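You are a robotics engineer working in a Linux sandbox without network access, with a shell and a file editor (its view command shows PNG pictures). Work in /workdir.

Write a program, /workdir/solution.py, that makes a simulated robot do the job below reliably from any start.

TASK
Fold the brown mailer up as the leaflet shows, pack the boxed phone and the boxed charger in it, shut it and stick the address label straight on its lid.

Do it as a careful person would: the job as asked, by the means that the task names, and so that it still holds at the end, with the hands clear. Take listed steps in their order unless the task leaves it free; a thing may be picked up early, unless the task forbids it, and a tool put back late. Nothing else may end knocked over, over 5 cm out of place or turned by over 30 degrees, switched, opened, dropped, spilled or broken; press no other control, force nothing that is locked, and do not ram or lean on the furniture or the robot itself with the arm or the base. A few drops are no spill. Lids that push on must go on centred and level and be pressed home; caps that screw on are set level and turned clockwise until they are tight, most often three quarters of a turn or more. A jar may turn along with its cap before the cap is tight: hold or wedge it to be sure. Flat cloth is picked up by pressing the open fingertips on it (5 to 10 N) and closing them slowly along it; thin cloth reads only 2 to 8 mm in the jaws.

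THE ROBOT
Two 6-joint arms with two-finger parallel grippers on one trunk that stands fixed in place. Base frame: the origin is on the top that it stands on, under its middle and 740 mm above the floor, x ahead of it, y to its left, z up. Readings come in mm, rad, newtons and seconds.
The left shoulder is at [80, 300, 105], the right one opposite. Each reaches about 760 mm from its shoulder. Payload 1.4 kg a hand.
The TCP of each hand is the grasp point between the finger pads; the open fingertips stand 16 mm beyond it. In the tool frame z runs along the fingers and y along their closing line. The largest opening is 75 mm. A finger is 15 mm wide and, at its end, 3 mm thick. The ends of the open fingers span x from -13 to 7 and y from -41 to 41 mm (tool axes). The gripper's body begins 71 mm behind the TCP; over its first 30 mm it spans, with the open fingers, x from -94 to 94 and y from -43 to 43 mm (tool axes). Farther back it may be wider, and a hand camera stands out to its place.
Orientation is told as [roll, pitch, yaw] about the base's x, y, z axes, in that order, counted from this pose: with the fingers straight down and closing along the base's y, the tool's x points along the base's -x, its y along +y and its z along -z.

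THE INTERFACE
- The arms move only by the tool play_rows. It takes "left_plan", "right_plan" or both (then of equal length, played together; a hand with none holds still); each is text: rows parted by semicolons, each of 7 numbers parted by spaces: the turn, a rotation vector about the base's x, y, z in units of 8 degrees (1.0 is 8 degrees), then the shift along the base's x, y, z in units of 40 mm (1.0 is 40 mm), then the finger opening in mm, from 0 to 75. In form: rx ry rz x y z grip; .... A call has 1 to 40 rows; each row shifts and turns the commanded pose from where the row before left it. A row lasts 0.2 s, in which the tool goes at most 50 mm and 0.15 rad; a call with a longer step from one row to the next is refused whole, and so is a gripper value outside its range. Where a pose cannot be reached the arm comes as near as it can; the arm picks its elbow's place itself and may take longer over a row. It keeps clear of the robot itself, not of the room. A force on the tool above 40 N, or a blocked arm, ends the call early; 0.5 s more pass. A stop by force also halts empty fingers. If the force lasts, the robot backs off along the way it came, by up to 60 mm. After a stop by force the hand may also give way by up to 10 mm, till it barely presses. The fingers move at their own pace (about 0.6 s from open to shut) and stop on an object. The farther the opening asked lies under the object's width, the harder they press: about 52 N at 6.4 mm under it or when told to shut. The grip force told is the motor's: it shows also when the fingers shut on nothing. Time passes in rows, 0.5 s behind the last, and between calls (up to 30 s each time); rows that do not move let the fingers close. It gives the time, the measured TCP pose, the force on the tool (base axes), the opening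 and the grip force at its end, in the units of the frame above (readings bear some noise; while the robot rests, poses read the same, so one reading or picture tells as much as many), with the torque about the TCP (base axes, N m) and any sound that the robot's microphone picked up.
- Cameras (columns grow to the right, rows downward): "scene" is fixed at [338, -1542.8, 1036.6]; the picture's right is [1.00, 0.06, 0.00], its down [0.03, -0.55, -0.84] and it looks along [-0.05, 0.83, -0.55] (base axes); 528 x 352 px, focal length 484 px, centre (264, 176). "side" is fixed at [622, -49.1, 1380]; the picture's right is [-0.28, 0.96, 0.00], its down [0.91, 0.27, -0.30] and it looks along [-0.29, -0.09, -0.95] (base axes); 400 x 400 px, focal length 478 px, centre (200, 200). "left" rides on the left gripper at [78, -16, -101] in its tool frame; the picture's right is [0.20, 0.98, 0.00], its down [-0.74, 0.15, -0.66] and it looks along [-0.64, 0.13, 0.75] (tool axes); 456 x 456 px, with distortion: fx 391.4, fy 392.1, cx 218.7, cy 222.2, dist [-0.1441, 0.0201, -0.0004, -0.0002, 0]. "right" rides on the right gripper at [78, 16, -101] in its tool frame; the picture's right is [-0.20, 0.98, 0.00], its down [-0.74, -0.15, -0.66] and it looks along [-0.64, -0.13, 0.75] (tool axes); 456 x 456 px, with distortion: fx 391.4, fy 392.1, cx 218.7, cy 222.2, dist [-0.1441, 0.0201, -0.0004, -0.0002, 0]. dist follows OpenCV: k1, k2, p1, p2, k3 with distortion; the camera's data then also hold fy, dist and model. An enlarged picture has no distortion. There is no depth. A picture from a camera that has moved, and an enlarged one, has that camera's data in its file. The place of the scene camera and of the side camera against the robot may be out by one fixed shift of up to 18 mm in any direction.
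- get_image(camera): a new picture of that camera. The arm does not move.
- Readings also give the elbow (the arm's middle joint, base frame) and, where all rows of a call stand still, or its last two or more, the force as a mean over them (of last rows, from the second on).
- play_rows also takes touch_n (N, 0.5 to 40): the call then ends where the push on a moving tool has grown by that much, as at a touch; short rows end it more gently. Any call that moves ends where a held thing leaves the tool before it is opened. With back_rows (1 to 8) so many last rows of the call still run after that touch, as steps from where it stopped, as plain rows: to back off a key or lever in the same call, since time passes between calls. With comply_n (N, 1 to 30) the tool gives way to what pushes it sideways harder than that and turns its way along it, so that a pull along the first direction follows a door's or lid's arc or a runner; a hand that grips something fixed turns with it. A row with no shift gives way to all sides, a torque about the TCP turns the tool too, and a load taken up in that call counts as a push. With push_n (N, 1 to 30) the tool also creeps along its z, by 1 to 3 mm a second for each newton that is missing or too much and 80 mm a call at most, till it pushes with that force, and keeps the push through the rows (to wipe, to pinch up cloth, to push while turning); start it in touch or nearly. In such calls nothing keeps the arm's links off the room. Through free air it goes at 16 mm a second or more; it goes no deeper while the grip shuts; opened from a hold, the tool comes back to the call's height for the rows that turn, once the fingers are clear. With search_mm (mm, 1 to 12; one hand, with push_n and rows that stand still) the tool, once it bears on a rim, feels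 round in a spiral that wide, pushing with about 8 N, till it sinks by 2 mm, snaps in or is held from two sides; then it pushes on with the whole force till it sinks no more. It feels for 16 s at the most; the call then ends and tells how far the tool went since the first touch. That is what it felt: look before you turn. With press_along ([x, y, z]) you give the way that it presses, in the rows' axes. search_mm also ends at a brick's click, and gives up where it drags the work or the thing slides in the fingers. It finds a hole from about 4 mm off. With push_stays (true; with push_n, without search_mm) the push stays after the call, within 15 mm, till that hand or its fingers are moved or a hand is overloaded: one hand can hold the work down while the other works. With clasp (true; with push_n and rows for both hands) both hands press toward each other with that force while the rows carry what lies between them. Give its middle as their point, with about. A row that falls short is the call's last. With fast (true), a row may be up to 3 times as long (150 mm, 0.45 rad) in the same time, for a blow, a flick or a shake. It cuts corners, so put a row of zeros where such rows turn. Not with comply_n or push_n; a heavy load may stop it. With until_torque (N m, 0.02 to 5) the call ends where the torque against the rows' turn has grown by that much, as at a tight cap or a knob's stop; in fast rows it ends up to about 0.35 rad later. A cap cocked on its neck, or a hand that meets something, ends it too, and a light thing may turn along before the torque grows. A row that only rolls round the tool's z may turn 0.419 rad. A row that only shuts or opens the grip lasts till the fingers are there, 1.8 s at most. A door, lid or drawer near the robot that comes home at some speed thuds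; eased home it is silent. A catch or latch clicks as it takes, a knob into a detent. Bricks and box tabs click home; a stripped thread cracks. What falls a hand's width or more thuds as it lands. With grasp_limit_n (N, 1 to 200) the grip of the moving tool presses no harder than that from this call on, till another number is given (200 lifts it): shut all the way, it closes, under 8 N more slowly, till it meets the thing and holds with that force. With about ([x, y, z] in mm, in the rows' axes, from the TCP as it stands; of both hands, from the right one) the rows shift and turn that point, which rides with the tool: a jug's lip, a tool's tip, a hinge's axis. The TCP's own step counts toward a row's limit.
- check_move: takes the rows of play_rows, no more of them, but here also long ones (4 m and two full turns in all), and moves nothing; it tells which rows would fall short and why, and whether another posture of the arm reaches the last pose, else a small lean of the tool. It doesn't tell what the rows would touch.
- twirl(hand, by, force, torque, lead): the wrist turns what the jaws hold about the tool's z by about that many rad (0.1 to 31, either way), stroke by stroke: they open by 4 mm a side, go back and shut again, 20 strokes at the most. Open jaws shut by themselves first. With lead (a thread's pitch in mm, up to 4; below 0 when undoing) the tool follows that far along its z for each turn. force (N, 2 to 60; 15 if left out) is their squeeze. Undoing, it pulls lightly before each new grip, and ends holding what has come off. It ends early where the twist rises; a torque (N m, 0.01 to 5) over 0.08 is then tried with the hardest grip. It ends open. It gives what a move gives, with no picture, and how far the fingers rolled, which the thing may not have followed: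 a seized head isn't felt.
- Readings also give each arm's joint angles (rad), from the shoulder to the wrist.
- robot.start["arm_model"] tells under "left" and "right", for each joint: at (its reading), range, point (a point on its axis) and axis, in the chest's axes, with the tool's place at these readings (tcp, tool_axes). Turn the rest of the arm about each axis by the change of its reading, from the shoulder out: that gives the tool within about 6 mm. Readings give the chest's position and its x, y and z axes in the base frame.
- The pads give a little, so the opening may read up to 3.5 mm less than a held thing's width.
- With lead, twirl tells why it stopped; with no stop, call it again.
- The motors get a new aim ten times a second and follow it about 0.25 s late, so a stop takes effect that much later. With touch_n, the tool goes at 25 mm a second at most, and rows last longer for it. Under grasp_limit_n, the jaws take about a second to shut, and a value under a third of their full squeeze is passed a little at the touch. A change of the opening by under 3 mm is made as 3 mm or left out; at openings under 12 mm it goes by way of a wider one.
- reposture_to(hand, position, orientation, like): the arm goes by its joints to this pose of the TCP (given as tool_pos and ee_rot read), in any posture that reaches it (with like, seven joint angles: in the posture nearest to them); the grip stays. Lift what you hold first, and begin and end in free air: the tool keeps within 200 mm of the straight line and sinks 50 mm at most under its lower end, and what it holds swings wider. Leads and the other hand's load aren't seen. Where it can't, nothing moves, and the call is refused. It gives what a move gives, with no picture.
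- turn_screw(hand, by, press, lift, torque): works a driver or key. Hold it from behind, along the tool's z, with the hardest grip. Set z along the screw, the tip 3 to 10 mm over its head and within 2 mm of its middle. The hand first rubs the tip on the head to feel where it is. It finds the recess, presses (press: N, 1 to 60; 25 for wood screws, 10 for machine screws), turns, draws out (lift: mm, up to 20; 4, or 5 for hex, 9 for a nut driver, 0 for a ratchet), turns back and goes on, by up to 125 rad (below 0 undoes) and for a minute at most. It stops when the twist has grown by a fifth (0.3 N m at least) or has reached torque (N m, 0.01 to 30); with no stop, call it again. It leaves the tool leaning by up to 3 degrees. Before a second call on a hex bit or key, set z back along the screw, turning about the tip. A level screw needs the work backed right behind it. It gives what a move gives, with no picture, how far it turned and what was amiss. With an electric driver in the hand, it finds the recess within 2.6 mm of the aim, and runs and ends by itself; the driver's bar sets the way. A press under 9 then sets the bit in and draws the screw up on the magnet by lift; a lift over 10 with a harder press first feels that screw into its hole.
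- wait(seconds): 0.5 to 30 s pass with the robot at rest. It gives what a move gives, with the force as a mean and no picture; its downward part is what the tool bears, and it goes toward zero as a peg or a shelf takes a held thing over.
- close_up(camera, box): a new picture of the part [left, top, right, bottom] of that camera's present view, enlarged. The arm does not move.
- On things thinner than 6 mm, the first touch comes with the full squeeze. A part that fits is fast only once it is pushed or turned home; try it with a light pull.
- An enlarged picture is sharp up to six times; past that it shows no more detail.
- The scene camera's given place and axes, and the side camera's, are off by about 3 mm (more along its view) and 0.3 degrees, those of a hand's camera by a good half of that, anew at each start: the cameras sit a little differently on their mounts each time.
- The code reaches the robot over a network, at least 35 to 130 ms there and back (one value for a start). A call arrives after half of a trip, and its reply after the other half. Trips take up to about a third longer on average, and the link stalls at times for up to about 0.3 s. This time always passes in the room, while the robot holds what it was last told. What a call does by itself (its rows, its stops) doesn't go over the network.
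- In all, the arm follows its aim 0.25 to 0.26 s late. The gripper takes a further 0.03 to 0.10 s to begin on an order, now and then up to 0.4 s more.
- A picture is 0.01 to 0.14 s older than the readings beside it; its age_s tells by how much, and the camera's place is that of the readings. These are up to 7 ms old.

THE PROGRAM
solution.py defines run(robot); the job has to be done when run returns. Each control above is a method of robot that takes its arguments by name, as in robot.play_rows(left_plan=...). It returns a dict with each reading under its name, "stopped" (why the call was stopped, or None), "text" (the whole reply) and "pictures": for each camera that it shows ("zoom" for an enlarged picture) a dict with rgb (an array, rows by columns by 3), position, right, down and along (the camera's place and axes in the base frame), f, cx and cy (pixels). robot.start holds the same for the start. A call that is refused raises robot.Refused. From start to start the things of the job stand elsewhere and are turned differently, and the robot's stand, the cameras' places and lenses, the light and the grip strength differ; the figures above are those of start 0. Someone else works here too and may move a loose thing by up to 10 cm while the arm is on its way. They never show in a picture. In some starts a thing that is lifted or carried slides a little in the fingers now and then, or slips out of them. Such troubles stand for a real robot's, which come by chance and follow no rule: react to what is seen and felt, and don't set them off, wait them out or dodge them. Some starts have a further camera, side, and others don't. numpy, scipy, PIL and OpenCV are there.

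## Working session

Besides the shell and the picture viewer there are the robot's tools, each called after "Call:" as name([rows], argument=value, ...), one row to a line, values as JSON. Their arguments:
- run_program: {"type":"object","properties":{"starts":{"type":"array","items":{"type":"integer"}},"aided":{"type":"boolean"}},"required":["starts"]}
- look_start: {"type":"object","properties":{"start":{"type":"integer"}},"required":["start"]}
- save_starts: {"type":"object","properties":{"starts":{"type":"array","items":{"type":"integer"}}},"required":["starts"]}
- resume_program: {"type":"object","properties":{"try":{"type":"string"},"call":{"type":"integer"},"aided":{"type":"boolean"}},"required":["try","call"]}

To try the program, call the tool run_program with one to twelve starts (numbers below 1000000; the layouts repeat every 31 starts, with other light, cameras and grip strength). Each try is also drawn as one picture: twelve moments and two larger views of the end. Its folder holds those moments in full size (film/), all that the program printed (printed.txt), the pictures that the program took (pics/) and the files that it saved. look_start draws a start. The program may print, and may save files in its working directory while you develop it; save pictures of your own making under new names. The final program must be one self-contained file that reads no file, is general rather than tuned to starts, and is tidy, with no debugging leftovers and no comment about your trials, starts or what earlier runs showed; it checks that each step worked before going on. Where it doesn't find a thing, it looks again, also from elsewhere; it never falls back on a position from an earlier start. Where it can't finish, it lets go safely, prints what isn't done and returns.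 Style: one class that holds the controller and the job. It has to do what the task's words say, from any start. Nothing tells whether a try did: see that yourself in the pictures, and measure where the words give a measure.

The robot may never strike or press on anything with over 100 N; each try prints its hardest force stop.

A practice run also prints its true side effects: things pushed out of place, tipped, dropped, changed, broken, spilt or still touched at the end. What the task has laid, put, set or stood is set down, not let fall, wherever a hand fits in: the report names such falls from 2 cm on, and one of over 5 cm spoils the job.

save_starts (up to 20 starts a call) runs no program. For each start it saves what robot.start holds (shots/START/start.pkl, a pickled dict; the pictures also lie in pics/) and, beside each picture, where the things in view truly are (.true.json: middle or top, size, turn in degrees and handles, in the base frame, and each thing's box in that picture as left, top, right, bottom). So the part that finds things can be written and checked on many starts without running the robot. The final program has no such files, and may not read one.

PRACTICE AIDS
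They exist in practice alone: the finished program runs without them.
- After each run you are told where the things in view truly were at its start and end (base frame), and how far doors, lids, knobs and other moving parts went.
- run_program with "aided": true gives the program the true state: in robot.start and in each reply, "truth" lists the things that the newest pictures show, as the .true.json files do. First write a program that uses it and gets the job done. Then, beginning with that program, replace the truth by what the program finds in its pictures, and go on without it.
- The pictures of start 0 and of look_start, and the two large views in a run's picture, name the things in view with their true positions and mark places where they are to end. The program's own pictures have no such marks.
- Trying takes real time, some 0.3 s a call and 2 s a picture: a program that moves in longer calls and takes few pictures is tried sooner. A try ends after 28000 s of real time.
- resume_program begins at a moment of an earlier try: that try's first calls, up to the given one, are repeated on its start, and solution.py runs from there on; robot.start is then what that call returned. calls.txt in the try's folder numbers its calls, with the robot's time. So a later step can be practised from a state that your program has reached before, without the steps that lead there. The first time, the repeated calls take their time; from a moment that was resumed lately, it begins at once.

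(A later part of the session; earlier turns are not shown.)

```bash
cd /workdir && cat src/c_plan.py src/f_place.py
```

```text
    # ---------------------------------------------------------------- keeping clear

    def balls(self, hand, target, joints, opening):
        """The hand and its arm as balls; the first four are the ends of the fingers."""
        arm = self.arms[hand]
        parts = np.vstack([np.repeat(FINGER, 2, 0), PALM, vec(*HAND_CAMERA) * [1, -OUTWARD[hand], 1, 1],
                           self.load[hand]])
        finger = np.r_[np.tile(SIDES, len(FINGER)), np.zeros(len(parts) - 2 * len(FINGER))]
        parts[finger < 0, 1] *= -1
        spread = np.multiply.outer(opening, finger / 2)[..., None] * target[..., None, :3, 1]
        lift, bend, pitch = np.moveaxis(np.exp(-1j * np.cumsum((joints - arm.at)[..., 1:4, None], -2)), -2, 0)
        shoulder, elbow, knuckle, wrist = arm.plane
        upper, fore = (elbow - shoulder) * lift, (knuckle - elbow) * bend
        spots = shoulder + np.concatenate([upper * np.linspace(0, 1, 5), upper + fore * np.linspace(0.06 + 0.2j, 1, 6),
                                           upper + fore + (wrist - knuckle + vec(0, 62)) * pitch], -1)
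        level = spots.real * np.exp(1j * arm.sense[0] * joints[..., :1])
        centres = np.concatenate([apply(target, parts[:, :3]) + spread,
                                  arm.foot + vec(level.real, level.imag, spots.imag)], -2)
        return vec(*np.moveaxis(centres, -1, 0), np.r_[parts[:, 3], np.full(spots.shape[-1], 40.0)])

    def balls_at(self, hand, target, opening=0.0):
        return self.balls(hand, target, self.solve(hand, target)[0], opening)

    def balls_now(self, hand):
        return self.balls(hand, self.tool(hand), self.joints(hand), self.opening(hand))

    def room_blocks(self, skip=()):
        """The table, the robot's pole, all that lies behind and beside the robot, and the things on the table."""
        blocks = [block(WORLD, (-500, -1500, -60), (min(self.edge, 900), 1500, 0)),
                  block(WORLD, (-50, -50, 0), (50, 50, 900)), block(WORLD, (-500, -1500, 0), (-60, 1500, 500)),
                  block(WORLD, (-500, self.wall - 8, -300), (1500, 1500, 900))]
        if not self.things:
            return blocks + [block(WORLD, (170, -1500, 0), (900, 1500, SIZES['feeder'][2]))]
        return blocks + [block(frame, np.multiply(SIZES[name], (-0.5, -0.5, 0)), np.multiply(SIZES[name], (0.5, 0.5, 1)))
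                         for name, frame in self.things.items() if name not in skip]

    def surroundings(self, box=None, folds=None, skip=()):
        """The room's blocks and the mailer's panels, as they are or as they will be."""
        box, blocks = self.box if box is None else box, self.room_blocks(skip)
        for name, panel in panel_poses({**self.folds, **(folds or {})}).items():
            if name not in skip and box is not None:
                low, high = np.min(PANELS[name][3], 0), np.max(PANELS[name][3], 0) - (25 * (name[0] == 'wing'), 0)
                blocks.append(block(box @ panel, (*low, 0), (*high, CARD)))
        return np.stack(np.broadcast_arrays(*blocks, WORLD if box is None else box)[:-1], -3)

    def trouble(self, hand, target, blocks, opening=0.0, other=None, margin=5.0):
        """Zero where the arm reaches a pose with room to spare, and the greater the less it does."""
        joints, room = self.solve(hand, target)
        balls = self.balls(hand, target, joints, opening)
        trouble = short_of(room, margin) ** 2 + (short_of(gaps(balls[..., 4:, :], blocks), margin) ** 2).sum(-1) / 4
        return trouble if other is None else trouble + short_of(apart(balls, other), margin + 4) ** 2 / 4

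    def route(self, hand, first, last, blocks, opening):
        """Poses through free air from one pose to another, along which every joint turns evenly; None if none."""
        weight, (low, high) = np.degrees(vec(7, 7, 6, 4, 3.5, 2)), self.arms[hand].range
        ends, other = np.clip(self.solve(hand, np.array([first, last]))[0], low, high), self.balls_now(OTHER[hand])

        def steps(a, b, size):
            return np.linspace(a, b, int(norm((b - a) * weight) / size) + 2)[1:]

        def clearance(joints):
            balls = self.balls(hand, self.forward(hand, joints), joints, opening)
            return np.min([gaps(balls, blocks).min(-1), apart(balls, other) + 8, 6 * self.unfolded(joints)], 0)

        def free(a, b, margin):
            joints = steps(a, b, 18)
            near_ends = (end_gaps - 2 + 0.1 * norm((joints[:, None] - ends) * weight)).min(1)
            return (clearance(joints) >= np.minimum(margin, near_ends)).all()

        def sample():
            lifted = shift(vec(*self.random.normal(0, 60, 2), self.random.uniform(0, 220))) @ between(
                first, last, np.clip(self.random.uniform(-0.3, 1.3), 0, 1))
            spread = self.random.normal(0, self.random.choice([0.1, 0.3, 0.6]), 6)
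            return np.clip(self.solve(hand, lifted)[0] + spread, low + 0.07, high - 0.07)

        def search(margin, tries):
            if free(*ends, margin):
                return list(ends)
            trees = [[[end]] for end in ends]
            for _ in range(tries):
                joints, reached = sample(), []
                for tree in trees:
                    way = tree[norm((np.array([way[-1] for way in tree]) - joints) * weight).argmin()]
                    for end in (joints, steps(way[-1], joints, 90)[0]):
                        if free(way[-1], end, margin):
                            tree.append(way + [end])
                            reached += [tree[-1]] * (end is joints)
                            break
                if len(reached) == 2:
                    return shorten(reached[0] + reached[1][-2::-1], margin)
            return None

        def shorten(way, margin):
            for _ in range(4):
                way = way[:1] + [q for a, b in zip(way, way[1:]) for q in steps(a, b, 90)]
                short, k = way[:1], 0
                while k < len(way) - 1:
                    k = next(n for n in range(len(way) - 1, k, -1) if n == k + 1 or free(way[k], way[n], margin))
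                    short.append(way[k])
                way = short[::-1]
            return way

        end_gaps = clearance(ends)
        way = search(24, 150) or search(12, 300) or search(4, 400)
        return way and [*self.forward(hand, np.vstack([steps(a, b, 42) for a, b in zip(way, way[1:])]))[:-1], last]

    def travel(self, hand, goal, grip=None, blocks=None):
        """Move a hand through free air, and make up for what the arm falls short."""
        self.anchor(hand)
        opening = self.grip[hand] if grip is None else grip
        path = self.route(hand, self.aim[hand], goal, self.surroundings() if blocks is None else blocks, opening)
        require(path, f'the {hand} arm finds no free way')
        require(self.move(hand, *path, grip=grip, step=45), f'the {hand} arm was stopped on its way')
        self.anchor(hand)
        if norm(self.tip(hand) - apply(goal, TIP)) > 2.5:
            self.move(hand, goal)

    # ---------------------------------------------------------------- choosing a way and a place

    def overhang(self, at, targets, margin):
        """The cost of a stop below the table's top that isn't well beyond its edge."""
        return short_of(apply(targets, at.point)[..., 0] - self.edge, margin + 11) ** 2 / 4 * (at.place[2] < 0)

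    def screen(self, option, hand, boxes, margin):
        """Roughly what a way would cost a hand with the mailer at each of many poses."""
        worst, hold = np.zeros(len(boxes)), option.hold

        def judge(hand, at, choices, costs, skip):
            live = np.flatnonzero(worst < HOPELESS)
            targets = boxes[live, None] @ choices
            costs = costs + short_of(self.solve(hand, targets)[1], margin) ** 2
            best = targets[np.arange(len(live)), costs.argmin(1)]
            costs = costs.min(1) + self.overhang(at, best, margin)
            hopeful = costs < HOPELESS
            blocks = self.surroundings(boxes[live[hopeful]], at.folds, {*PANELS} - {'lid', 'flap'} | {*skip})
            balls = self.balls_at(hand, best[hopeful], at.opening)[:, 5::2]
            costs[hopeful] += (short_of(gaps(balls, blocks), margin - 6) ** 2).sum(-1) / 4
            worst[live] = np.maximum(worst[live], costs)

        for at in option.stops[2::2] + option.stops[:2]:
            turns = np.unique(np.vstack([(0, 0, 0), np.diag(at.give), -np.diag(at.give)]), axis=0)
            judge(hand, at, tip_pose(at.axes @ rotation(turns), at.place, at.point), turns.any(1), option.skip)
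        if hold:
            axes = hold.axes[::1 + 4 * (len(hold.axes) > 40)]
            judge(OTHER[hand], stop(hold.spot, None, folds=option.stops[hold.start].folds), tip_pose(axes, hold.spot),
                  3 + 3 * axes[:, 2, 2], hold.skip)
        return worst + option.cost

    def plan(self, hand, stops, skip, box, margin):
        """The poses of a hand's stops, each turned from its wished axes no more than it must be, and their costs."""
        poses, costs = [], []
        for at in stops:
            blocks, change = self.surroundings(box, at.folds, skip), np.zeros(3)
            turns = np.unique(grid(*[(-1, 0, 1)] * 3) * np.minimum(at.give, 20), axis=0)
            for size in (0, 1, 0.7, 0.35, 0.15):
                changes = change + size * turns[:None if size else 1]
                targets = box @ tip_pose(at.axes @ rotation(changes), at.place, at.point)
                cost = (self.trouble(hand, targets, blocks, at.opening, None, margin)
                        + ((changes / np.maximum(at.give, 1e-6)) ** 2).sum(1))
                change = changes[cost.argmin()]
                if cost.min() < 0.05:
                    break
            poses.append(targets[cost.argmin()])
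            costs.append(cost.min() + self.overhang(at, poses[-1], margin))
        return np.array(poses), np.array(costs)

    def plan_hold(self, task, margin):
        """The other hand's pose that holds the mailer best and is clear of the work, and its cost."""
        hold, hand = task.way.hold, OTHER[task.hand]
        offsets = np.unique(grid((-1, 0, 1), (-1, -0.5, 0, 0.5, 1), [0]) * hold.play, axis=0)
        poses = task.box @ tip_pose(hold.axes[:, None], hold.spot + offsets).reshape(-1, 4, 4)
        costs = np.add.outer(3 + 3 * hold.axes[:, 2, 2], (norm(offsets) / 35) ** 2).ravel()
        costs += (short_of(self.solve(hand, poses)[1], margin + 3) ** 2
                  + short_of(self.solve(hand, backed(poses, 60))[1], 3) ** 2
                  + short_of(self.edge - apply(poses, TIP)[:, 0], 20 * bool(hold.force)) ** 2)
        worst = np.zeros(len(poses))
        for k in range(hold.start, len(task.poses)):
            live = np.argsort(costs + worst)[:max(40, 400 >> k - hold.start)]
            poses, costs, worst, at = poses[live], costs[live], worst[live], task.way.stops[k]
            blocks = self.surroundings(task.box, at.folds, hold.skip)
            busy = self.balls_at(task.hand, task.poses[k], at.opening)
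            worst = np.maximum(worst, self.trouble(hand, poses, blocks, 0, busy, margin))
        best = np.argmin(costs + worst)
        return poses[best], costs[best] + worst[best]

    def best_task(self, ways, box, margin):
        """The cheapest of some ways with the mailer at a pose, planned for both hands."""
        options = [(option, hand) for option in ways for hand in option.hands]
        rough, best = [self.screen(*option, box[None], margin)[0] for option in options], Record(cost=np.inf)
        for k in np.argsort(rough)[:4]:
            if rough[k] < min(HOPELESS, best.cost - 1):
                option, hand = options[k]
                poses, costs = self.plan(hand, option.stops, option.skip, box, margin)
                task = Record(way=option, hand=hand, box=box, poses=poses, hold=None, cost=option.cost + costs.max())
                if option.hold and task.cost < HOPELESS:
                    task.hold, cost = self.plan_hold(task, margin)
                    task.cost += cost
                best = min(best, task, key=lambda task: task.cost)
        return best

    def outlook(self, ways, boxes, margin):
        return np.min([self.screen(option, hand, boxes, margin) for option in ways for hand in option.hands]
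                      + [np.full(len(boxes), np.inf)], 0)

    def leeway(self, boxes):
        """How far the mailer at each pose is from the things around it, and from tipping over the table's edge."""
        points = self.mailer_points(WORLD)[::3]
        stands = [block(shift(foot), (-50, -50, 8), (50, 50, 400)) for foot in (
            (0, 0, 0), *[self.arms[hand].foot for hand in HANDS])]
        low = vec(*np.moveaxis(apply(boxes, points), -1, 0), 0)
        return np.min([gaps(low, np.array(self.room_blocks()[3:])).min(-1),
                       gaps(low[:, points[:, 2] > 12], np.array(stands)).min(-1, initial=99),
                       self.edge - 40 - apply(boxes, points.mean(0))[:, 0]], 0)

    def places(self, yaws):
        """Poses where the mailer may lie, turned by these angles; the first is the present one. Also their leeway."""
        x, y, yaw = grid(np.arange(-195, 200, 15), np.arange(-540, 541, 30), yaws).T
        boxes = flat_pose(x + self.box[0, 3], y + self.box[1, 3], yaw + yaw_of(self.box))
        order = np.argsort(norm(vec(x, y, yaw)))
        within = (boxes[order, 0, 3] > 205) & (abs(boxes[order, 1, 3]) < 420) & (boxes[order, 0, 3] < self.edge)
        boxes = boxes[order[within | (order == order[0])]]
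        leeway = np.concatenate([self.leeway(part) for part in np.array_split(boxes, 20)])
        free = leeway > min(3, leeway[0] - 1)
        return boxes[free], leeway[free]

    def pinchable(self):
        return self.folds['front'] > 50 and self.folds['lid'] < 25

    def grips(self):
        """Ways to take the mailer along, each with its hands' poses in the mailer's frame.

        One hand pinches the front wall once that stands. Else one presses on the mailer, or two where it is to turn.
        """
        if self.pinchable():
            side, along, lean = grid(SIDES, (-25, 25, 55), (0, 14, 28)).T
            poses = tip_pose(tool_axes(90 * side, lean), vec(66.4 + 35 * cos(self.folds['front']), side * along, 36.5))
            return [{hand: grip} for hand in HANDS for grip in poses]
        all_axes, left = tool_axes(*grid(range(0, 360, 45), (0, 16, 32)).T), np.sign(self.box[1, 1])
        if self.folds['lid'] > 80:
            return [{hand: tip_pose(axes, vec(0, 0, 72))} for hand in HANDS for axes in all_axes]
        return [{hand: tip_pose(axes, vec(x, 125 * left * OUTWARD[hand] * (len(hands) - 1), 8)) for hand in hands}
                for hands in [*zip(HANDS), *[HANDS] * (self.folds['back'] < 20)] for x in (-40, 40) for axes in all_axes]

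    def carries(self):
        """Where the mailer can be brought, at what cost, and a function that brings it to one of these places."""
        boxes, leeway = self.places(range(-180, 180, 10) if self.pinchable() else range(-50, 51, 10))
        count, yaws = len(boxes), yaw_of(boxes)
        spots = vec(boxes[:, 0, 3] / 15, boxes[:, 1, 3] / 30, 5.73 * cos(yaws), 5.73 * sin(yaws))
        first, second = cKDTree(spots).query_pairs(1.75, output_type='ndarray').T
        lengths = (norm(spots[first] - spots[second]) / (12 if self.pinchable() else 4)
                   + (short_of(leeway[first] + leeway[second], 36) / 25) ** 2)
        blocks = self.surroundings(boxes, skip=set(PANELS) - ({'lid', 'flap'} if self.folds['lid'] < 80 else {'floor'}))
        grips, edges = [None, *self.grips()], []
        for layer, hands in enumerate(grips[1:], 1):
            able = np.ones(count, bool)
            for hand, grip in hands.items():
                able &= (self.solve(hand, boxes @ grip)[1] > 6) & (self.solve(hand, boxes @ backed(grip, 45))[1] > 2)
                able[able] = gaps(self.balls_at(hand, boxes[able] @ grip)[:, 5::2], blocks[able]).min(-1) > 8
                able &= apply(boxes @ grip, TIP)[:, 0] < self.edge - 25 + 130 * self.pinchable()
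            turning = self.pinchable() or len(hands) > 1
            both, here = able[first] & able[second] & (turning | (abs(yaws[first] - yaws[second]) < 1)), np.flatnonzero(able)
            edges += [vec(count * layer + first[both], count * layer + second[both], lengths[both]),
                      vec(here, count * layer + here, 3.5 + len(hands) / 2 + 2 * grip[2, 2])]
        starts, ends, lengths = np.concatenate(edges).T
        graph = csr_matrix((lengths, (starts.astype(int), ends.astype(int))), (count * len(grips),) * 2)
        costs, before = dijkstra(graph, False, 0, return_predecessors=True)

        def bring(node):
            path = [node]
            while path[0]:
                path.insert(0, before[path[0]])
            for layer, nodes in groupby(path, lambda node: node // count):
                if layer and not self.carry(grips[layer], boxes[np.array([*nodes]) % count]):
                    break

        return boxes, costs[:count] + (short_of(leeway, 20) / 10) ** 2, bring

    def find_place(self, ways, later, limit):
        """A function that brings the mailer to where a step and those after it go best; None if none beats `limit`."""
        boxes, costs, bring = self.carries()
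        nodes, own = np.flatnonzero(costs[1:] < limit) + 1, np.full(len(boxes), np.inf)
        own[nodes] = self.outlook(ways, boxes[nodes], 9)
        nodes = np.flatnonzero(own < HOPELESS)
        costs[nodes] += self.prospect(later, boxes[nodes], 9)
        hopes, best = costs + own, None
        for _ in range(25):
            node = hopes.argmin()
            if hopes[node] > limit - 1:
                break
            cost = self.best_task(ways, boxes[node], 8).cost
            if cost < HOPELESS and cost + costs[node] < limit:
                best, limit = partial(bring, node), cost + costs[node]
            unlike = norm(vec(*(boxes - boxes[node])[:, :2, 3].T / 40, wrap(yaw_of(boxes) - yaw_of(boxes[node])) / 14))
            hopes += np.clip(cost - own[node], 0, 20) * np.exp(-unlike ** 2)
            hopes[node] = np.inf
        return best

    def prospect(self, later, boxes, margin):
        """What it costs that later steps go badly, or not at all, with the mailer at each pose."""
        return sum(np.minimum(step.weight, self.outlook(step.ways(), boxes, margin) / 2) for step in later)

    # ---------------------------------------------------------------- doing a task

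    def make_room(self, hand, poses, blocks=None):
        """Park the other hand clear of where this one is about to go."""
        balls = self.balls_at(hand, np.array([self.tool(hand), *poses]), 40).reshape(-1, 4)
        self.park(OTHER[hand], self.mailer_points()[::12], blocks, balls)

    def set_hold(self, task):
        hand = OTHER[task.hand]
        self.travel(hand, backed(task.hold, 60), 0)
        require(self.move(hand, task.hold, step=10), 'the holding hand was stopped')
        if task.way.hold.force:
            self.press(hand, task.way.hold.force)

    def follow(self, task):
        """Take a hand through its stops. Where it is stopped, it goes back the way it came."""
        hand, stops, hold = task.hand, task.way.stops, task.way.hold
        if hold and not hold.start:
            self.set_hold(task)
        else:
            self.make_room(hand, task.poses)
        self.travel(hand, task.poses[0], stops[0].opening)
        first, openings = 1, [at.opening for at in stops]
        for end, at in enumerate(stops[1:], 2):
            if not (at.firm or at.then or end == len(stops) or stops[end].firm):
                continue
            poses, grips = task.poses[first:end], openings[first:end]
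            if not (self.strain(hand, poses[0], at.firm, grips) if at.firm else
                    self.move(hand, *poses, grip=grips, step=8)):
                reached = first + norm((poses - self.tool(hand))[:, :3, 3]).argmin()
                self.move(hand, *task.poses[reached - 1::-1], grip=openings[reached - 1::-1], step=8)
                break
            if at.then:
                at.then(task)
            first = end
        else:
            self.folds.update(task.way.result)
        if hold and norm((self.tool(OTHER[hand]) - task.hold)[:3, 3]) < 40:
            self.withdraw(OTHER[hand], 60)

    def pause(self, seconds):
        return lambda task: self.wait(seconds)

    def carry(self, grips, boxes):
        """Slide the mailer through poses by some hands' grips, and return whether it came to the last."""
        for hand, grip in grips.items():
            if hand == next(iter(grips)):
                self.make_room(hand, boxes[::2] @ grip, self.surroundings(boxes[::2]).reshape(-1, 4, 4))
            self.travel(hand, self.box @ backed(grip, 45), 40 * self.pinchable())
        poses = np.array([self.box, *boxes[1:]]) @ grip
        if all(self.move(hand, self.box @ grip) for hand, grip in grips.items()):
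            if self.pinchable():
                self.move(hand, grip=0)
                self.move(hand, *raised(poses, 7), poses[-1], step=9)
            else:
                pressed = {'push_n': 11, 'press_along': [0, 0, -1], 'step': 5, 'both': len(grips) > 1}
                self.move(hand, *poses[[0] * 7], *poses, **pressed)
                self.nudge(hand, self.lag(hand) * (1, 1, 0), rest=2, **pressed)
            box = self.tool(hand) @ inverse(grip)
            self.box = flat_pose(*box[:2, 3], yaw_of(box))
        for hand in grips:
            self.move(hand, grip=30 * self.pinchable())
            self.withdraw(hand, 50)
        self.look()
        return norm((self.box - boxes[-1])[:2, 3]) < 20 and abs(wrap(yaw_of(self.box) - yaw_of(boxes[-1]))) < 10
```

```bash
cd /workdir && cat src/g_fold.py src/h_job.py src/e_look.py
```

```text
    # ---------------------------------------------------------------- folding

    def riding(self, name, folds, place, axes, give, **more):
        """A stop that is given in the flat blank's frame and rides with a panel."""
        panel = panel_poses({**self.folds, **folds})[name]
        return stop(apply(panel, place), panel[:3, :3] @ axes, give, folds, **more)

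    def bear(self, end, task):
        """Press a leaning wall nearly flat and keep it there, so that it springs back to upright."""
        for _ in range(12):
            force = rotate(inverse(self.box), self.force(task.hand))
            tip = apply(inverse(self.box), self.tip(task.hand)) + GIVE_PER_N * force
            angle = bearing(vec(end * tip[0] - 66.4, tip[2] - CARD / 2))
            if angle > 156 or norm(force) > 28:
                break
            ahead = wall_point(end, min(158, angle + 8), 50, tip[1]) - tip
            if not self.nudge(task.hand, 1.3 * rotate(self.box, ahead), step=4):
                break
        self.wait(10)

    def front_ways(self):
        """Hook a fingertip under the front wall, where it hangs over the table's edge, and raise it."""
        for side, y in product(SIDES, (-80, -45, 45, 80)):
            def at(place, angle):
                return stop(place, tool_axes(180, 0.3 * angle - 35, side * (45 - 0.1 * angle)), (10, 10, 10),
                            {'front': angle}, point=(6, 0, 16))
            stops = [at(place, 0) for place in ((160, y, 30), (150, y, -15), (116, y, -15))]
            stops += [at(wall_point(1, a, 48, y) - (14 * sin(a), 0, 1.5), a) for a in range(0, 121, 20)]
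            stops[-1].then = self.pause(2)
            stops += [at(wall_point(1, 80, 60, y, 12), 68), at(wall_point(1, 70, 85, y, 25), 68)]
            yield way(stops, ['front', ('front ear', 1), ('front ear', -1)], brace((-20, y / 2, 7), (25, 60)),
                      abs(y) / 60, {'front': 68})

    @staticmethod
    def lid_brace(side, touched):
        """A hold that leans so far aside that the rising lid meets the hand's flank, and not the wrist over it."""
        return brace((28, 25 * side, 7), (0, 15), pitched_axes(side, vec(36, 42), 12), skip=touched)

    def back_ways(self):
        """At the table's edge, bend the lid up out of the way; then raise the back wall and fold it far over.

        The other hand stands in the lid's way, which keeps the lid from falling into the mailer.
        """
        for side, lean in product(SIDES, (0, 15, 30)):
            def at(x, y, z, pitch=56, then=None):
                return stop((x, -side * y, z), pitched_axes(side, lean, -pitch), (10, 10, 10), then=then)

            def under_lid(a, r, then=None):
                return at(10 * (a > 80) - 126 - r * cos(a), 57, 22 * min(1, a / 100) + r * sin(a), then=then)

            stops = [at(-345, 57, 25), at(-340, 57, -18), at(-292, 57, -18),
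                     *map(under_lid, (10, 30, 50, 64, 90), (160, 148, 130, 112, 98)),
                     under_lid(120, 92, self.pause(3)), under_lid(60, 95)] * (self.folds['lid'] < 40)
            stops += [at(-175, 82, 30), at(-155, 82, -10), at(-110, 82, -10)]
            stops += [at(-66.4 - 44 * cos(a) + 10 * sin(a), np.interp(a, (25, 100), (82, 35)), 44 * sin(a))
                      for a in (25, 45, 65, 85, 100, 115)]
            stops += [at(-24.5, 35, 37.7, 45, partial(self.bear, -1)), at(-45, 35, 43, 45), at(-115, 35, 43, 50)]
            touched = ['back', ('back ear', 1), ('back ear', -1), *LID]
            yield way(stops, touched, self.lid_brace(side, touched), lean / 20,
                      {'back': 90, 'lid': -22, ('back ear', 1): -38, ('back ear', -1): -38})

    def crease_ways(self, end):
        """Fold a raised wall far over from its outer face."""
        name = WALLS[end]
        for side, lean, y in product(SIDES, (0, 20), (-25, 25)):
            def at(place, angle, then=None):
                return stop(place, pitched_axes(side, lean, 52 * end), (10, 12, 12), {name: min(angle, 90)}, then=then)
            start = self.folds[name]
            clear = at(wall_point(end, start, 50, y, 35) + (0, 0, 10), start)
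            stops = [at(wall_point(end, a, 50, y, -2), a) for a in np.linspace(start, 135, 5)]
            stops[-1].then = partial(self.bear, end)
            stops = [clear, *stops, *[at(wall_point(end, a, 50, y, 2), 90) for a in (130, 105, 80)], clear]
            touched = [name, (name + ' ear', 1), (name + ' ear', -1), *LID * (end < 0)]
            hold = brace((-22, y, 7), (8, 30)) if end > 0 else self.lid_brace(side, touched)
            yield way(stops, touched, hold, lean / 20, {name: 92, (name + ' ear', 1): -35, (name + ' ear', -1): -35})

    def ear_ways(self, end, side):
        """Push an ear round from its outer face, far beyond square."""
        name = (WALLS[end] + ' ear', side)
        start = min(0, self.folds[name])

        def at(angle, radius=50, height=None, behind=4, fold=None, **more):
            height = height or np.interp(angle, (60, 130), (16, 24))
            place = apply(panel_poses({WALLS[end]: 90, name: angle})[name],
                          (end * (66.4 + height), side * (104.8 + radius), -behind))
            return stop(place, rolled_axes(20, side * np.interp(fold or angle, (60, 130), (52, 25))), (10, 15, 20), **more)

        stops = [at(start, 60, 70, 32), at(start, behind=28), *map(at, np.linspace(start, 150, 8)[:-1]),
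                 at(150, firm=15, then=self.pause(10)), at(125), at(100), at(80, 50, 75, fold=130)]
        yield way(stops, [name], brace((10, -40 * side, 7), (20, 30)), result={name: 90})

    def side_ways(self, side):
        """Raise a side from beyond the table's edge, and roll its inner wall down with one finger on each wall."""
        walls = [(part, side) for part in ('outer', 'rim', 'inner')]

        def at(x, y, z, roll=54, **more):
            return stop((x, side * y, z), rolled_axes(25, side * roll), (0, 12 + roll / 7, 0), **more)

        def around(inner, outer, **more):
            return astride(*[vec(15, side * y, z) for y, z in (inner, outer)], rolled_axes(25, 0), **more)

        stops = [at(-42, 265, 25), at(-42, 260, -12), at(-42, 212, -12)]
        stops += [at(min(15, 1.2 * a - 42), 108.2 + 103 * cos(a) - 14 * sin(a) * (a < 60), 1.5 + 103 * sin(a))
                  for a in (10, 30, 50, 70, 88)]
        if self.folds['outer', side] > 25:
            stops = [around((130, 135), (180, 80)), around((100, 115), (150, 60))]
        stops += [around(*pair, firm=15) for pair in (
            ((84, 94), (124, 54)), ((72, 78), (115, 44)), ((69, 62), (112, 40)), ((71, 44), (112, 33)),
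            ((78, 27), (112, 22)), ((84, 15), (112, 14)))]
        stops += [at(15, 103, 21, 0, opening=17, firm=1), at(15, 105.5, 29, 0, opening=8, firm=1),
                  at(15, 105, 34, 0, opening=24, firm=1, then=self.latch), at(15, 105, 95, 0, opening=30)]
        yield way(stops, walls + [('front ear', side), ('back ear', side)], brace((10, -40 * side, 7), (20, 30)),
                  result=dict(zip(walls, (90, 81, 99))))

    def latch(self, task):
        """Stroke the double wall downward in a light grip until its tabs click."""
        start = self.aim[task.hand]
        for squeeze in (4, 2, 10):
            if 'click' in self.heard:
                break
            self.move(task.hand, grip=0, rest=6, grasp_limit_n=squeeze)
            self.nudge(task.hand, (0, 0, -18), step=2)
            self.move(task.hand, grip=20)
            self.move(task.hand, start, step=6)
        self.move(task.hand, grip=30, grasp_limit_n=200)

    def flap_ways(self):
        """Pinch the flap from its end and turn it far over."""
        start, lid = self.folds['flap'], self.folds['lid']
        for side, slant in product(SIDES, (65, 50)):
            axes = axes_along(vec(cos(slant), -side * sin(slant), 0), vec(sin(slant), side * cos(slant), 0))

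            def at(angle, opening=0, back=0, then=None):
                return self.riding('flap', {'flap': angle, 'lid': lid - angle / 10},
                                   (-273, 45 * side, 1.5) - back * axes[:, 2], axes,
                                   (10, 15, 10) if back else (0, 5, 0), opening=opening, then=then)
            stops = [at(start, 36, 70), at(start, 36), *map(at, np.linspace(start, 122, 8)[:-1]),
                     at(122, then=self.pause(10)), at(105), at(88), at(70), at(70, 30), at(70, 30, 62)]
            yield way(stops, ['flap', 'lid'], brace((20, -55 * side, 7), (10, 15)), (65 - slant) / 15, {'flap': 70})

    def wing_ways(self, side):
        """Push a wing round with one finger, and nip it nearly flat against the lid with the other behind the lid."""
        name = ('wing', side)
        for camera, slant in product(SIDES, (80, 62)):
            axes = axes_along(vec(cos(slant), -side * sin(slant), 0), camera * vec(sin(slant), side * cos(slant), 0))

            def at(out, height, opening=60, tilt=8, **more):
                place = (-203, side * (96.4 + out), height - opening / 2)
                return self.riding('lid', {}, place, rotation((side * tilt, 0, 0)) @ axes, (6, 8, 0), opening=opening,
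                                   **more)

            stops = [at(85, -22), at(40, -18), at(40, 20), at(28, 42), at(10, 48)]
            if self.folds[name] > 45:
                stops = [at(70, 42)]
            stops += [at(-10, 45), at(-32, 30, 40, 4), at(-36, 6, 12, 0, firm=1, then=self.pause(4)),
                      at(-36, 68, 75, 6), at(25, 68, 75, 12), at(55, 68, 75, 16)]
            yield way(stops, [name, 'lid'], brace((15, -40 * side, 7), (15, 30)), (80 - slant) / 18, {name: 92})

    def shut_ways(self):
        """Crease the lid; then, with the other hand behind the mailer, curl the flap in and press the lid down."""
        start, flap = 90 - self.folds['lid'], self.folds['flap']
        for side, lean in product(SIDES, (0, 12)):
            def over(rise, above, short=32, then=None):
                axes = pitched_axes(side, lean + 10, np.interp(rise, (10, 111), (-15, -48)))
                return stop(lid_point(rise, short, 0, above), axes, (6, 15, 10), {'lid': 90 - rise}, then=then)

            def around(rise, curl=120, above=0, slope=None, opening=None, **more):
                first = lid_point(rise, 32, 0, 1.5 + above)
                span = lid_point(rise, 0, 0, 0) + rotate(rotation(vec(0, curl - rise, 0)), (36, 0, 1.5)) - first
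                if slope is not None:
                    span = (opening or norm(span)) * vec(cos(slope), 0, sin(slope))
                return astride(first, first + span, pitched_axes(side, lean, 0), folds={'lid': 90 - rise}, **more)

            stops = [over(start, 25, -30), over(start, 18),
                     *[over(a, np.interp(a, (38, 80), (1.5, 4))) for a in np.linspace(start, 10, 8)[:-1]],
                     over(10, 1.5, then=self.pause(6)), over(25, 1.5), over(40, 2), over(50, 25)] * (start > 60)
            rest = min(start, 51)
            stops.append(around(rest, above=25, slope=rest - 48, opening=75, then=self.set_hold if stops else None))
            hold = brace((-70, 0, 36), (0, 40), pitched_axes(*grid(SIDES, (0, 20, 35), [-35]).T), 0, ['back'],
                         len(stops) - 1)
            stops += [around(rise, curl, firm=25) for rise, curl in ((38, flap), (37, 92), (34, 120), (26, 120), (19, 120))]
            stops += [around(17, slope=-15, firm=1), around(10, slope=5, firm=25),
                      around(1, slope=5, firm=25, then=lambda task: self.press(task.hand, 8, 6)),
                      around(1, above=40, slope=5)]
            yield way(stops, ['front', *LID], hold, lean / 12, {'lid': 90, 'flap': 90})

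    # ---------------------------------------------------------------- packing and labelling

    def best_grasp(self, name, hand, grasps, opening):
        """Which of some grasps on a thing suits a hand best, and its cost; the earlier ones are preferred."""
        blocks = np.array(self.room_blocks([name]))
        costs = self.trouble(hand, self.things[name] @ grasps, blocks, opening, margin=4) + np.arange(len(grasps)) / 4
        return grasps[costs.argmin()], costs.min()

    def pack_ways(self, name):
        """Set a boxed thing across the mailer's floor, or on the phone."""
        base, width = CARD + SIZES['phone'][2] * (name != 'phone'), SIZES[name][1]
        for hand, lean in product(HANDS, (0, -10, 10, -20, 20, 30)):
            along, end = grid((10, 0, 20, -10), SIDES).T
            grasp, cost = self.best_grasp(name, hand, tip_pose(tool_axes(90 - 90 * end, lean), vec(along * end, 0, 5)), 75)
            along = abs(apply(grasp, TIP)[0]) * np.sign(apply(grasp, TIP)[0] * grasp[0, 0])
            for side in SIDES[:2 * (cost < GOOD)]:
                def at(height, give, opening=width - 6, then=None):
                    return stop((5, side * (along + 5), height), tool_axes(90 * side, lean), give,
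                                opening=opening, then=then)
                stops = [at(95, (10, 12, 0)), at(62, (4, 6, 0)), at(base + 8, (0, 0, 0), then=partial(self.set_down, name)),
                         at(base + 28, (2, 3, 0), width + 12), at(80, (10, 12, 0), width + 12)]
                yield way(stops, cost=cost + abs(lean) / 14, hands=[hand], grasp=grasp)

    def pick_up(self, name, task):
        """Take a boxed thing by its long sides, and return whether it is held."""
        hand, grasp, width = task.hand, task.way.grasp, SIZES[name][1]
        for _ in range(3):
            goal = self.things[name] @ grasp
            above = raised(backed(goal, 25), 25)
            self.make_room(hand, [above])
            self.travel(hand, above, 75)
            self.look_at(name, hand)
            if norm((self.things[name] @ grasp - goal)[:3, 3]) < 12:
                break
        goal = self.things[name] @ grasp
        if self.move(hand, backed(goal, 25), goal, step=8) and self.strain(hand, goal, 8, within=1.5):
            self.move(hand, grip=width - 6, rest=2)
        held = abs(self.opening(hand) - width + 1) < 4
        self.move(hand, backed(goal, 25), raised(above, 10), grip=None if held else 75, step=8)
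        if held:
            ends = np.outer(np.linspace(-0.5, 0.5, 5), (SIZES[name][0] - width / 2, 0, 0)) + (0, 0, 9)
            self.load[hand] = vec(*apply(inverse(grasp), ends).T, width / 2)
            del self.things[name]
        return held

    def set_down(self, name, task):
        self.move(task.hand, rest=3, push_n=3, press_along=[0, 0, -1])
        if abs(self.opening(task.hand) - SIZES[name][1] + 1) < 4:
            self.packed.append(name)
        self.move(task.hand, grip=SIZES[name][1] + 12)
        self.load[task.hand] = self.load[task.hand][:0]

    def pack(self, name, task):
        if self.pick_up(name, task):
            self.follow(task)

    def label_ways(self):
        """Lay the label on the lid from the end that the fingers hold; the other hand sticks it down."""
        for hand, side, slant in product(HANDS, SIDES, (0, 20)):
            def grasp(tilt, height):
                axes = rotation((0, 0, -side * slant)) @ axes_along(vec(0, side * cos(tilt), -sin(tilt)), (-1, 0, 0))
                return tip_pose(axes, vec(36, -16 * side, height), (0, 0, 16))

            taken, cost = self.best_grasp('label', hand, np.array([grasp(tilt, 73) for tilt in range(25, 50, 5)]), 26)
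            for tilt, yaw in product((28, 40), (0, 180)[:2 * (cost < 2 * GOOD)]):
                frame = flat_pose(0, 20, yaw) @ shift((0, 0, 66))

                def at(x, y, z, give=(0, 0, 0), **more):
                    target = frame @ shift((x, -side * y, z)) @ grasp(tilt, 6)
                    return stop(apply(target, TIP), target[:3, :3], give, **more)

                hang = 46 * sin(tilt)
                stops = [at(0, 0, 75, (15, 15, 15)), at(0, 0, hang + 8, firm=8), at(0, 0, hang - 8, firm=8),
                         at(0, 2, 0, firm=8, then=self.stick), at(0, 2, 5, opening=12, firm=1),
                         at(24, 32, 11, opening=12, firm=1), at(24, 32, 35, (10, 10, 10), opening=12)]
                hold = brace(apply(frame, (-18, 8 * side, 4)), (6, 6), force=5, skip=['lid'], start=3)
                yield way(stops, ['lid'], hold, cost + tilt / 14 - 2 + slant / 20, hands=[hand], grasp=taken)

    def stick(self, task):
        self.set_hold(task)
        self.packed.append('label')
        self.load[task.hand] = self.load[task.hand][:0]

    def label(self, task):
        """Pinch the label where it overhangs the feeder, peel it off, and lay it on."""
        hand, grasp = task.hand, task.way.grasp
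        aside = shift(vec(25, np.copysign(25, grasp[1, 3]), 5)) @ grasp
        self.make_room(hand, [self.things['label'] @ aside])
        self.travel(hand, self.things['label'] @ aside, 30)
        self.look_at('label', hand)
        frame = self.things.pop('label')
        self.move(hand, frame @ grasp, step=6)
        self.strain(hand, frame @ grasp, 8, within=1)
        self.move(hand, grip=0, rest=2)
        self.move(hand, *frame @ shift([(5, 0, 12), (5, 0, 27), (15, 0, 47), (35, 0, 70)]) @ grasp, step=4)
        self.load[hand] = vec(*apply(inverse(grasp), [(-20, 0, 70), (15, 0, 70)]).T, 38)
        self.follow(task)

    # ---------------------------------------------------------------- the job

    def stages(self):
        """The steps in their order; those of one stage are best done with the mailer in one place."""
        def step(name, ways, done, run=self.follow, weight=5):
            return Record(name=name, ways=lambda: list(ways()), done=done, run=run, weight=weight)

        def fold(name, ways, hinge, least, weight=5):
            return step(name, ways, lambda: self.folds[hinge] > least, weight=weight)

        yield [fold('raise the front wall', self.front_ways, 'front', 50)]
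        yield [fold('raise the back wall', self.back_ways, 'back', 45),
               *[fold(f'crease the {WALLS[end]} wall', partial(self.crease_ways, end), WALLS[end], 81, 3 + 2 * end)
                 for end in (-1, 1)]]
        boxes, costs, _ = self.carries()
        for side in sorted(SIDES, key=lambda side: min(costs + self.outlook([*self.side_ways(side)], boxes, 9))):
            yield [*[fold('fold an ear in', partial(self.ear_ways, end, side), (WALLS[end] + ' ear', side), 75)
                     for end in SIDES], fold('roll a side wall in', partial(self.side_ways, side), ('inner', side), 80, 9)]
        yield [fold('fold the flap', self.flap_ways, 'flap', 55),
               *[fold('fold a wing', partial(self.wing_ways, side), ('wing', side), 80) for side in SIDES]]
        yield [*[step(f'pack the {name}', partial(self.pack_ways, name), partial(self.packed.count, name),
                      partial(self.pack, name), 9) for name in ('phone', 'charger')],
               fold('shut the lid', self.shut_ways, 'lid', 82, 12),
               step('stick the label on', self.label_ways, partial(self.packed.count, 'label'), self.label, 20)]

    def carry_out(self, step, later):
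        """Do a step until it is seen to be done, moving the mailer first where that helps."""
        tries, moves = 0, 0
        while not step.done():
            require(tries < 3, 'it failed three times')
            ways = step.ways()
            task = self.best_task(ways, self.box, 5)
            cost = task.cost + np.sum(self.prospect(later, self.box[None], 5))
            bring = cost > GOOD * (1 + moves) and moves < 5 and self.find_place(ways, later, min(cost, 2 * HOPELESS))
            if bring:
                moves += 1
                bring()
                continue
            require(task.cost < HOPELESS, 'the arms find no way to do it')
            tries += 1
            self.heard = ''
            step.run(task)
            self.look()

    def work(self):
        self.survey()
        for stage in self.stages():
            for k, step in enumerate(stage):
                self.carry_out(step, [later for later in stage[k + 1:] if not later.done()])

    def look(self):
        points = self.mailer_points()[::6]
        for hand in HANDS:
            self.park(hand, points)
        views = [self.zoom(camera, points) for camera in self.fixed_cameras]

    def look_at(self, name, hand):
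        views = [self.snap(hand)]
```

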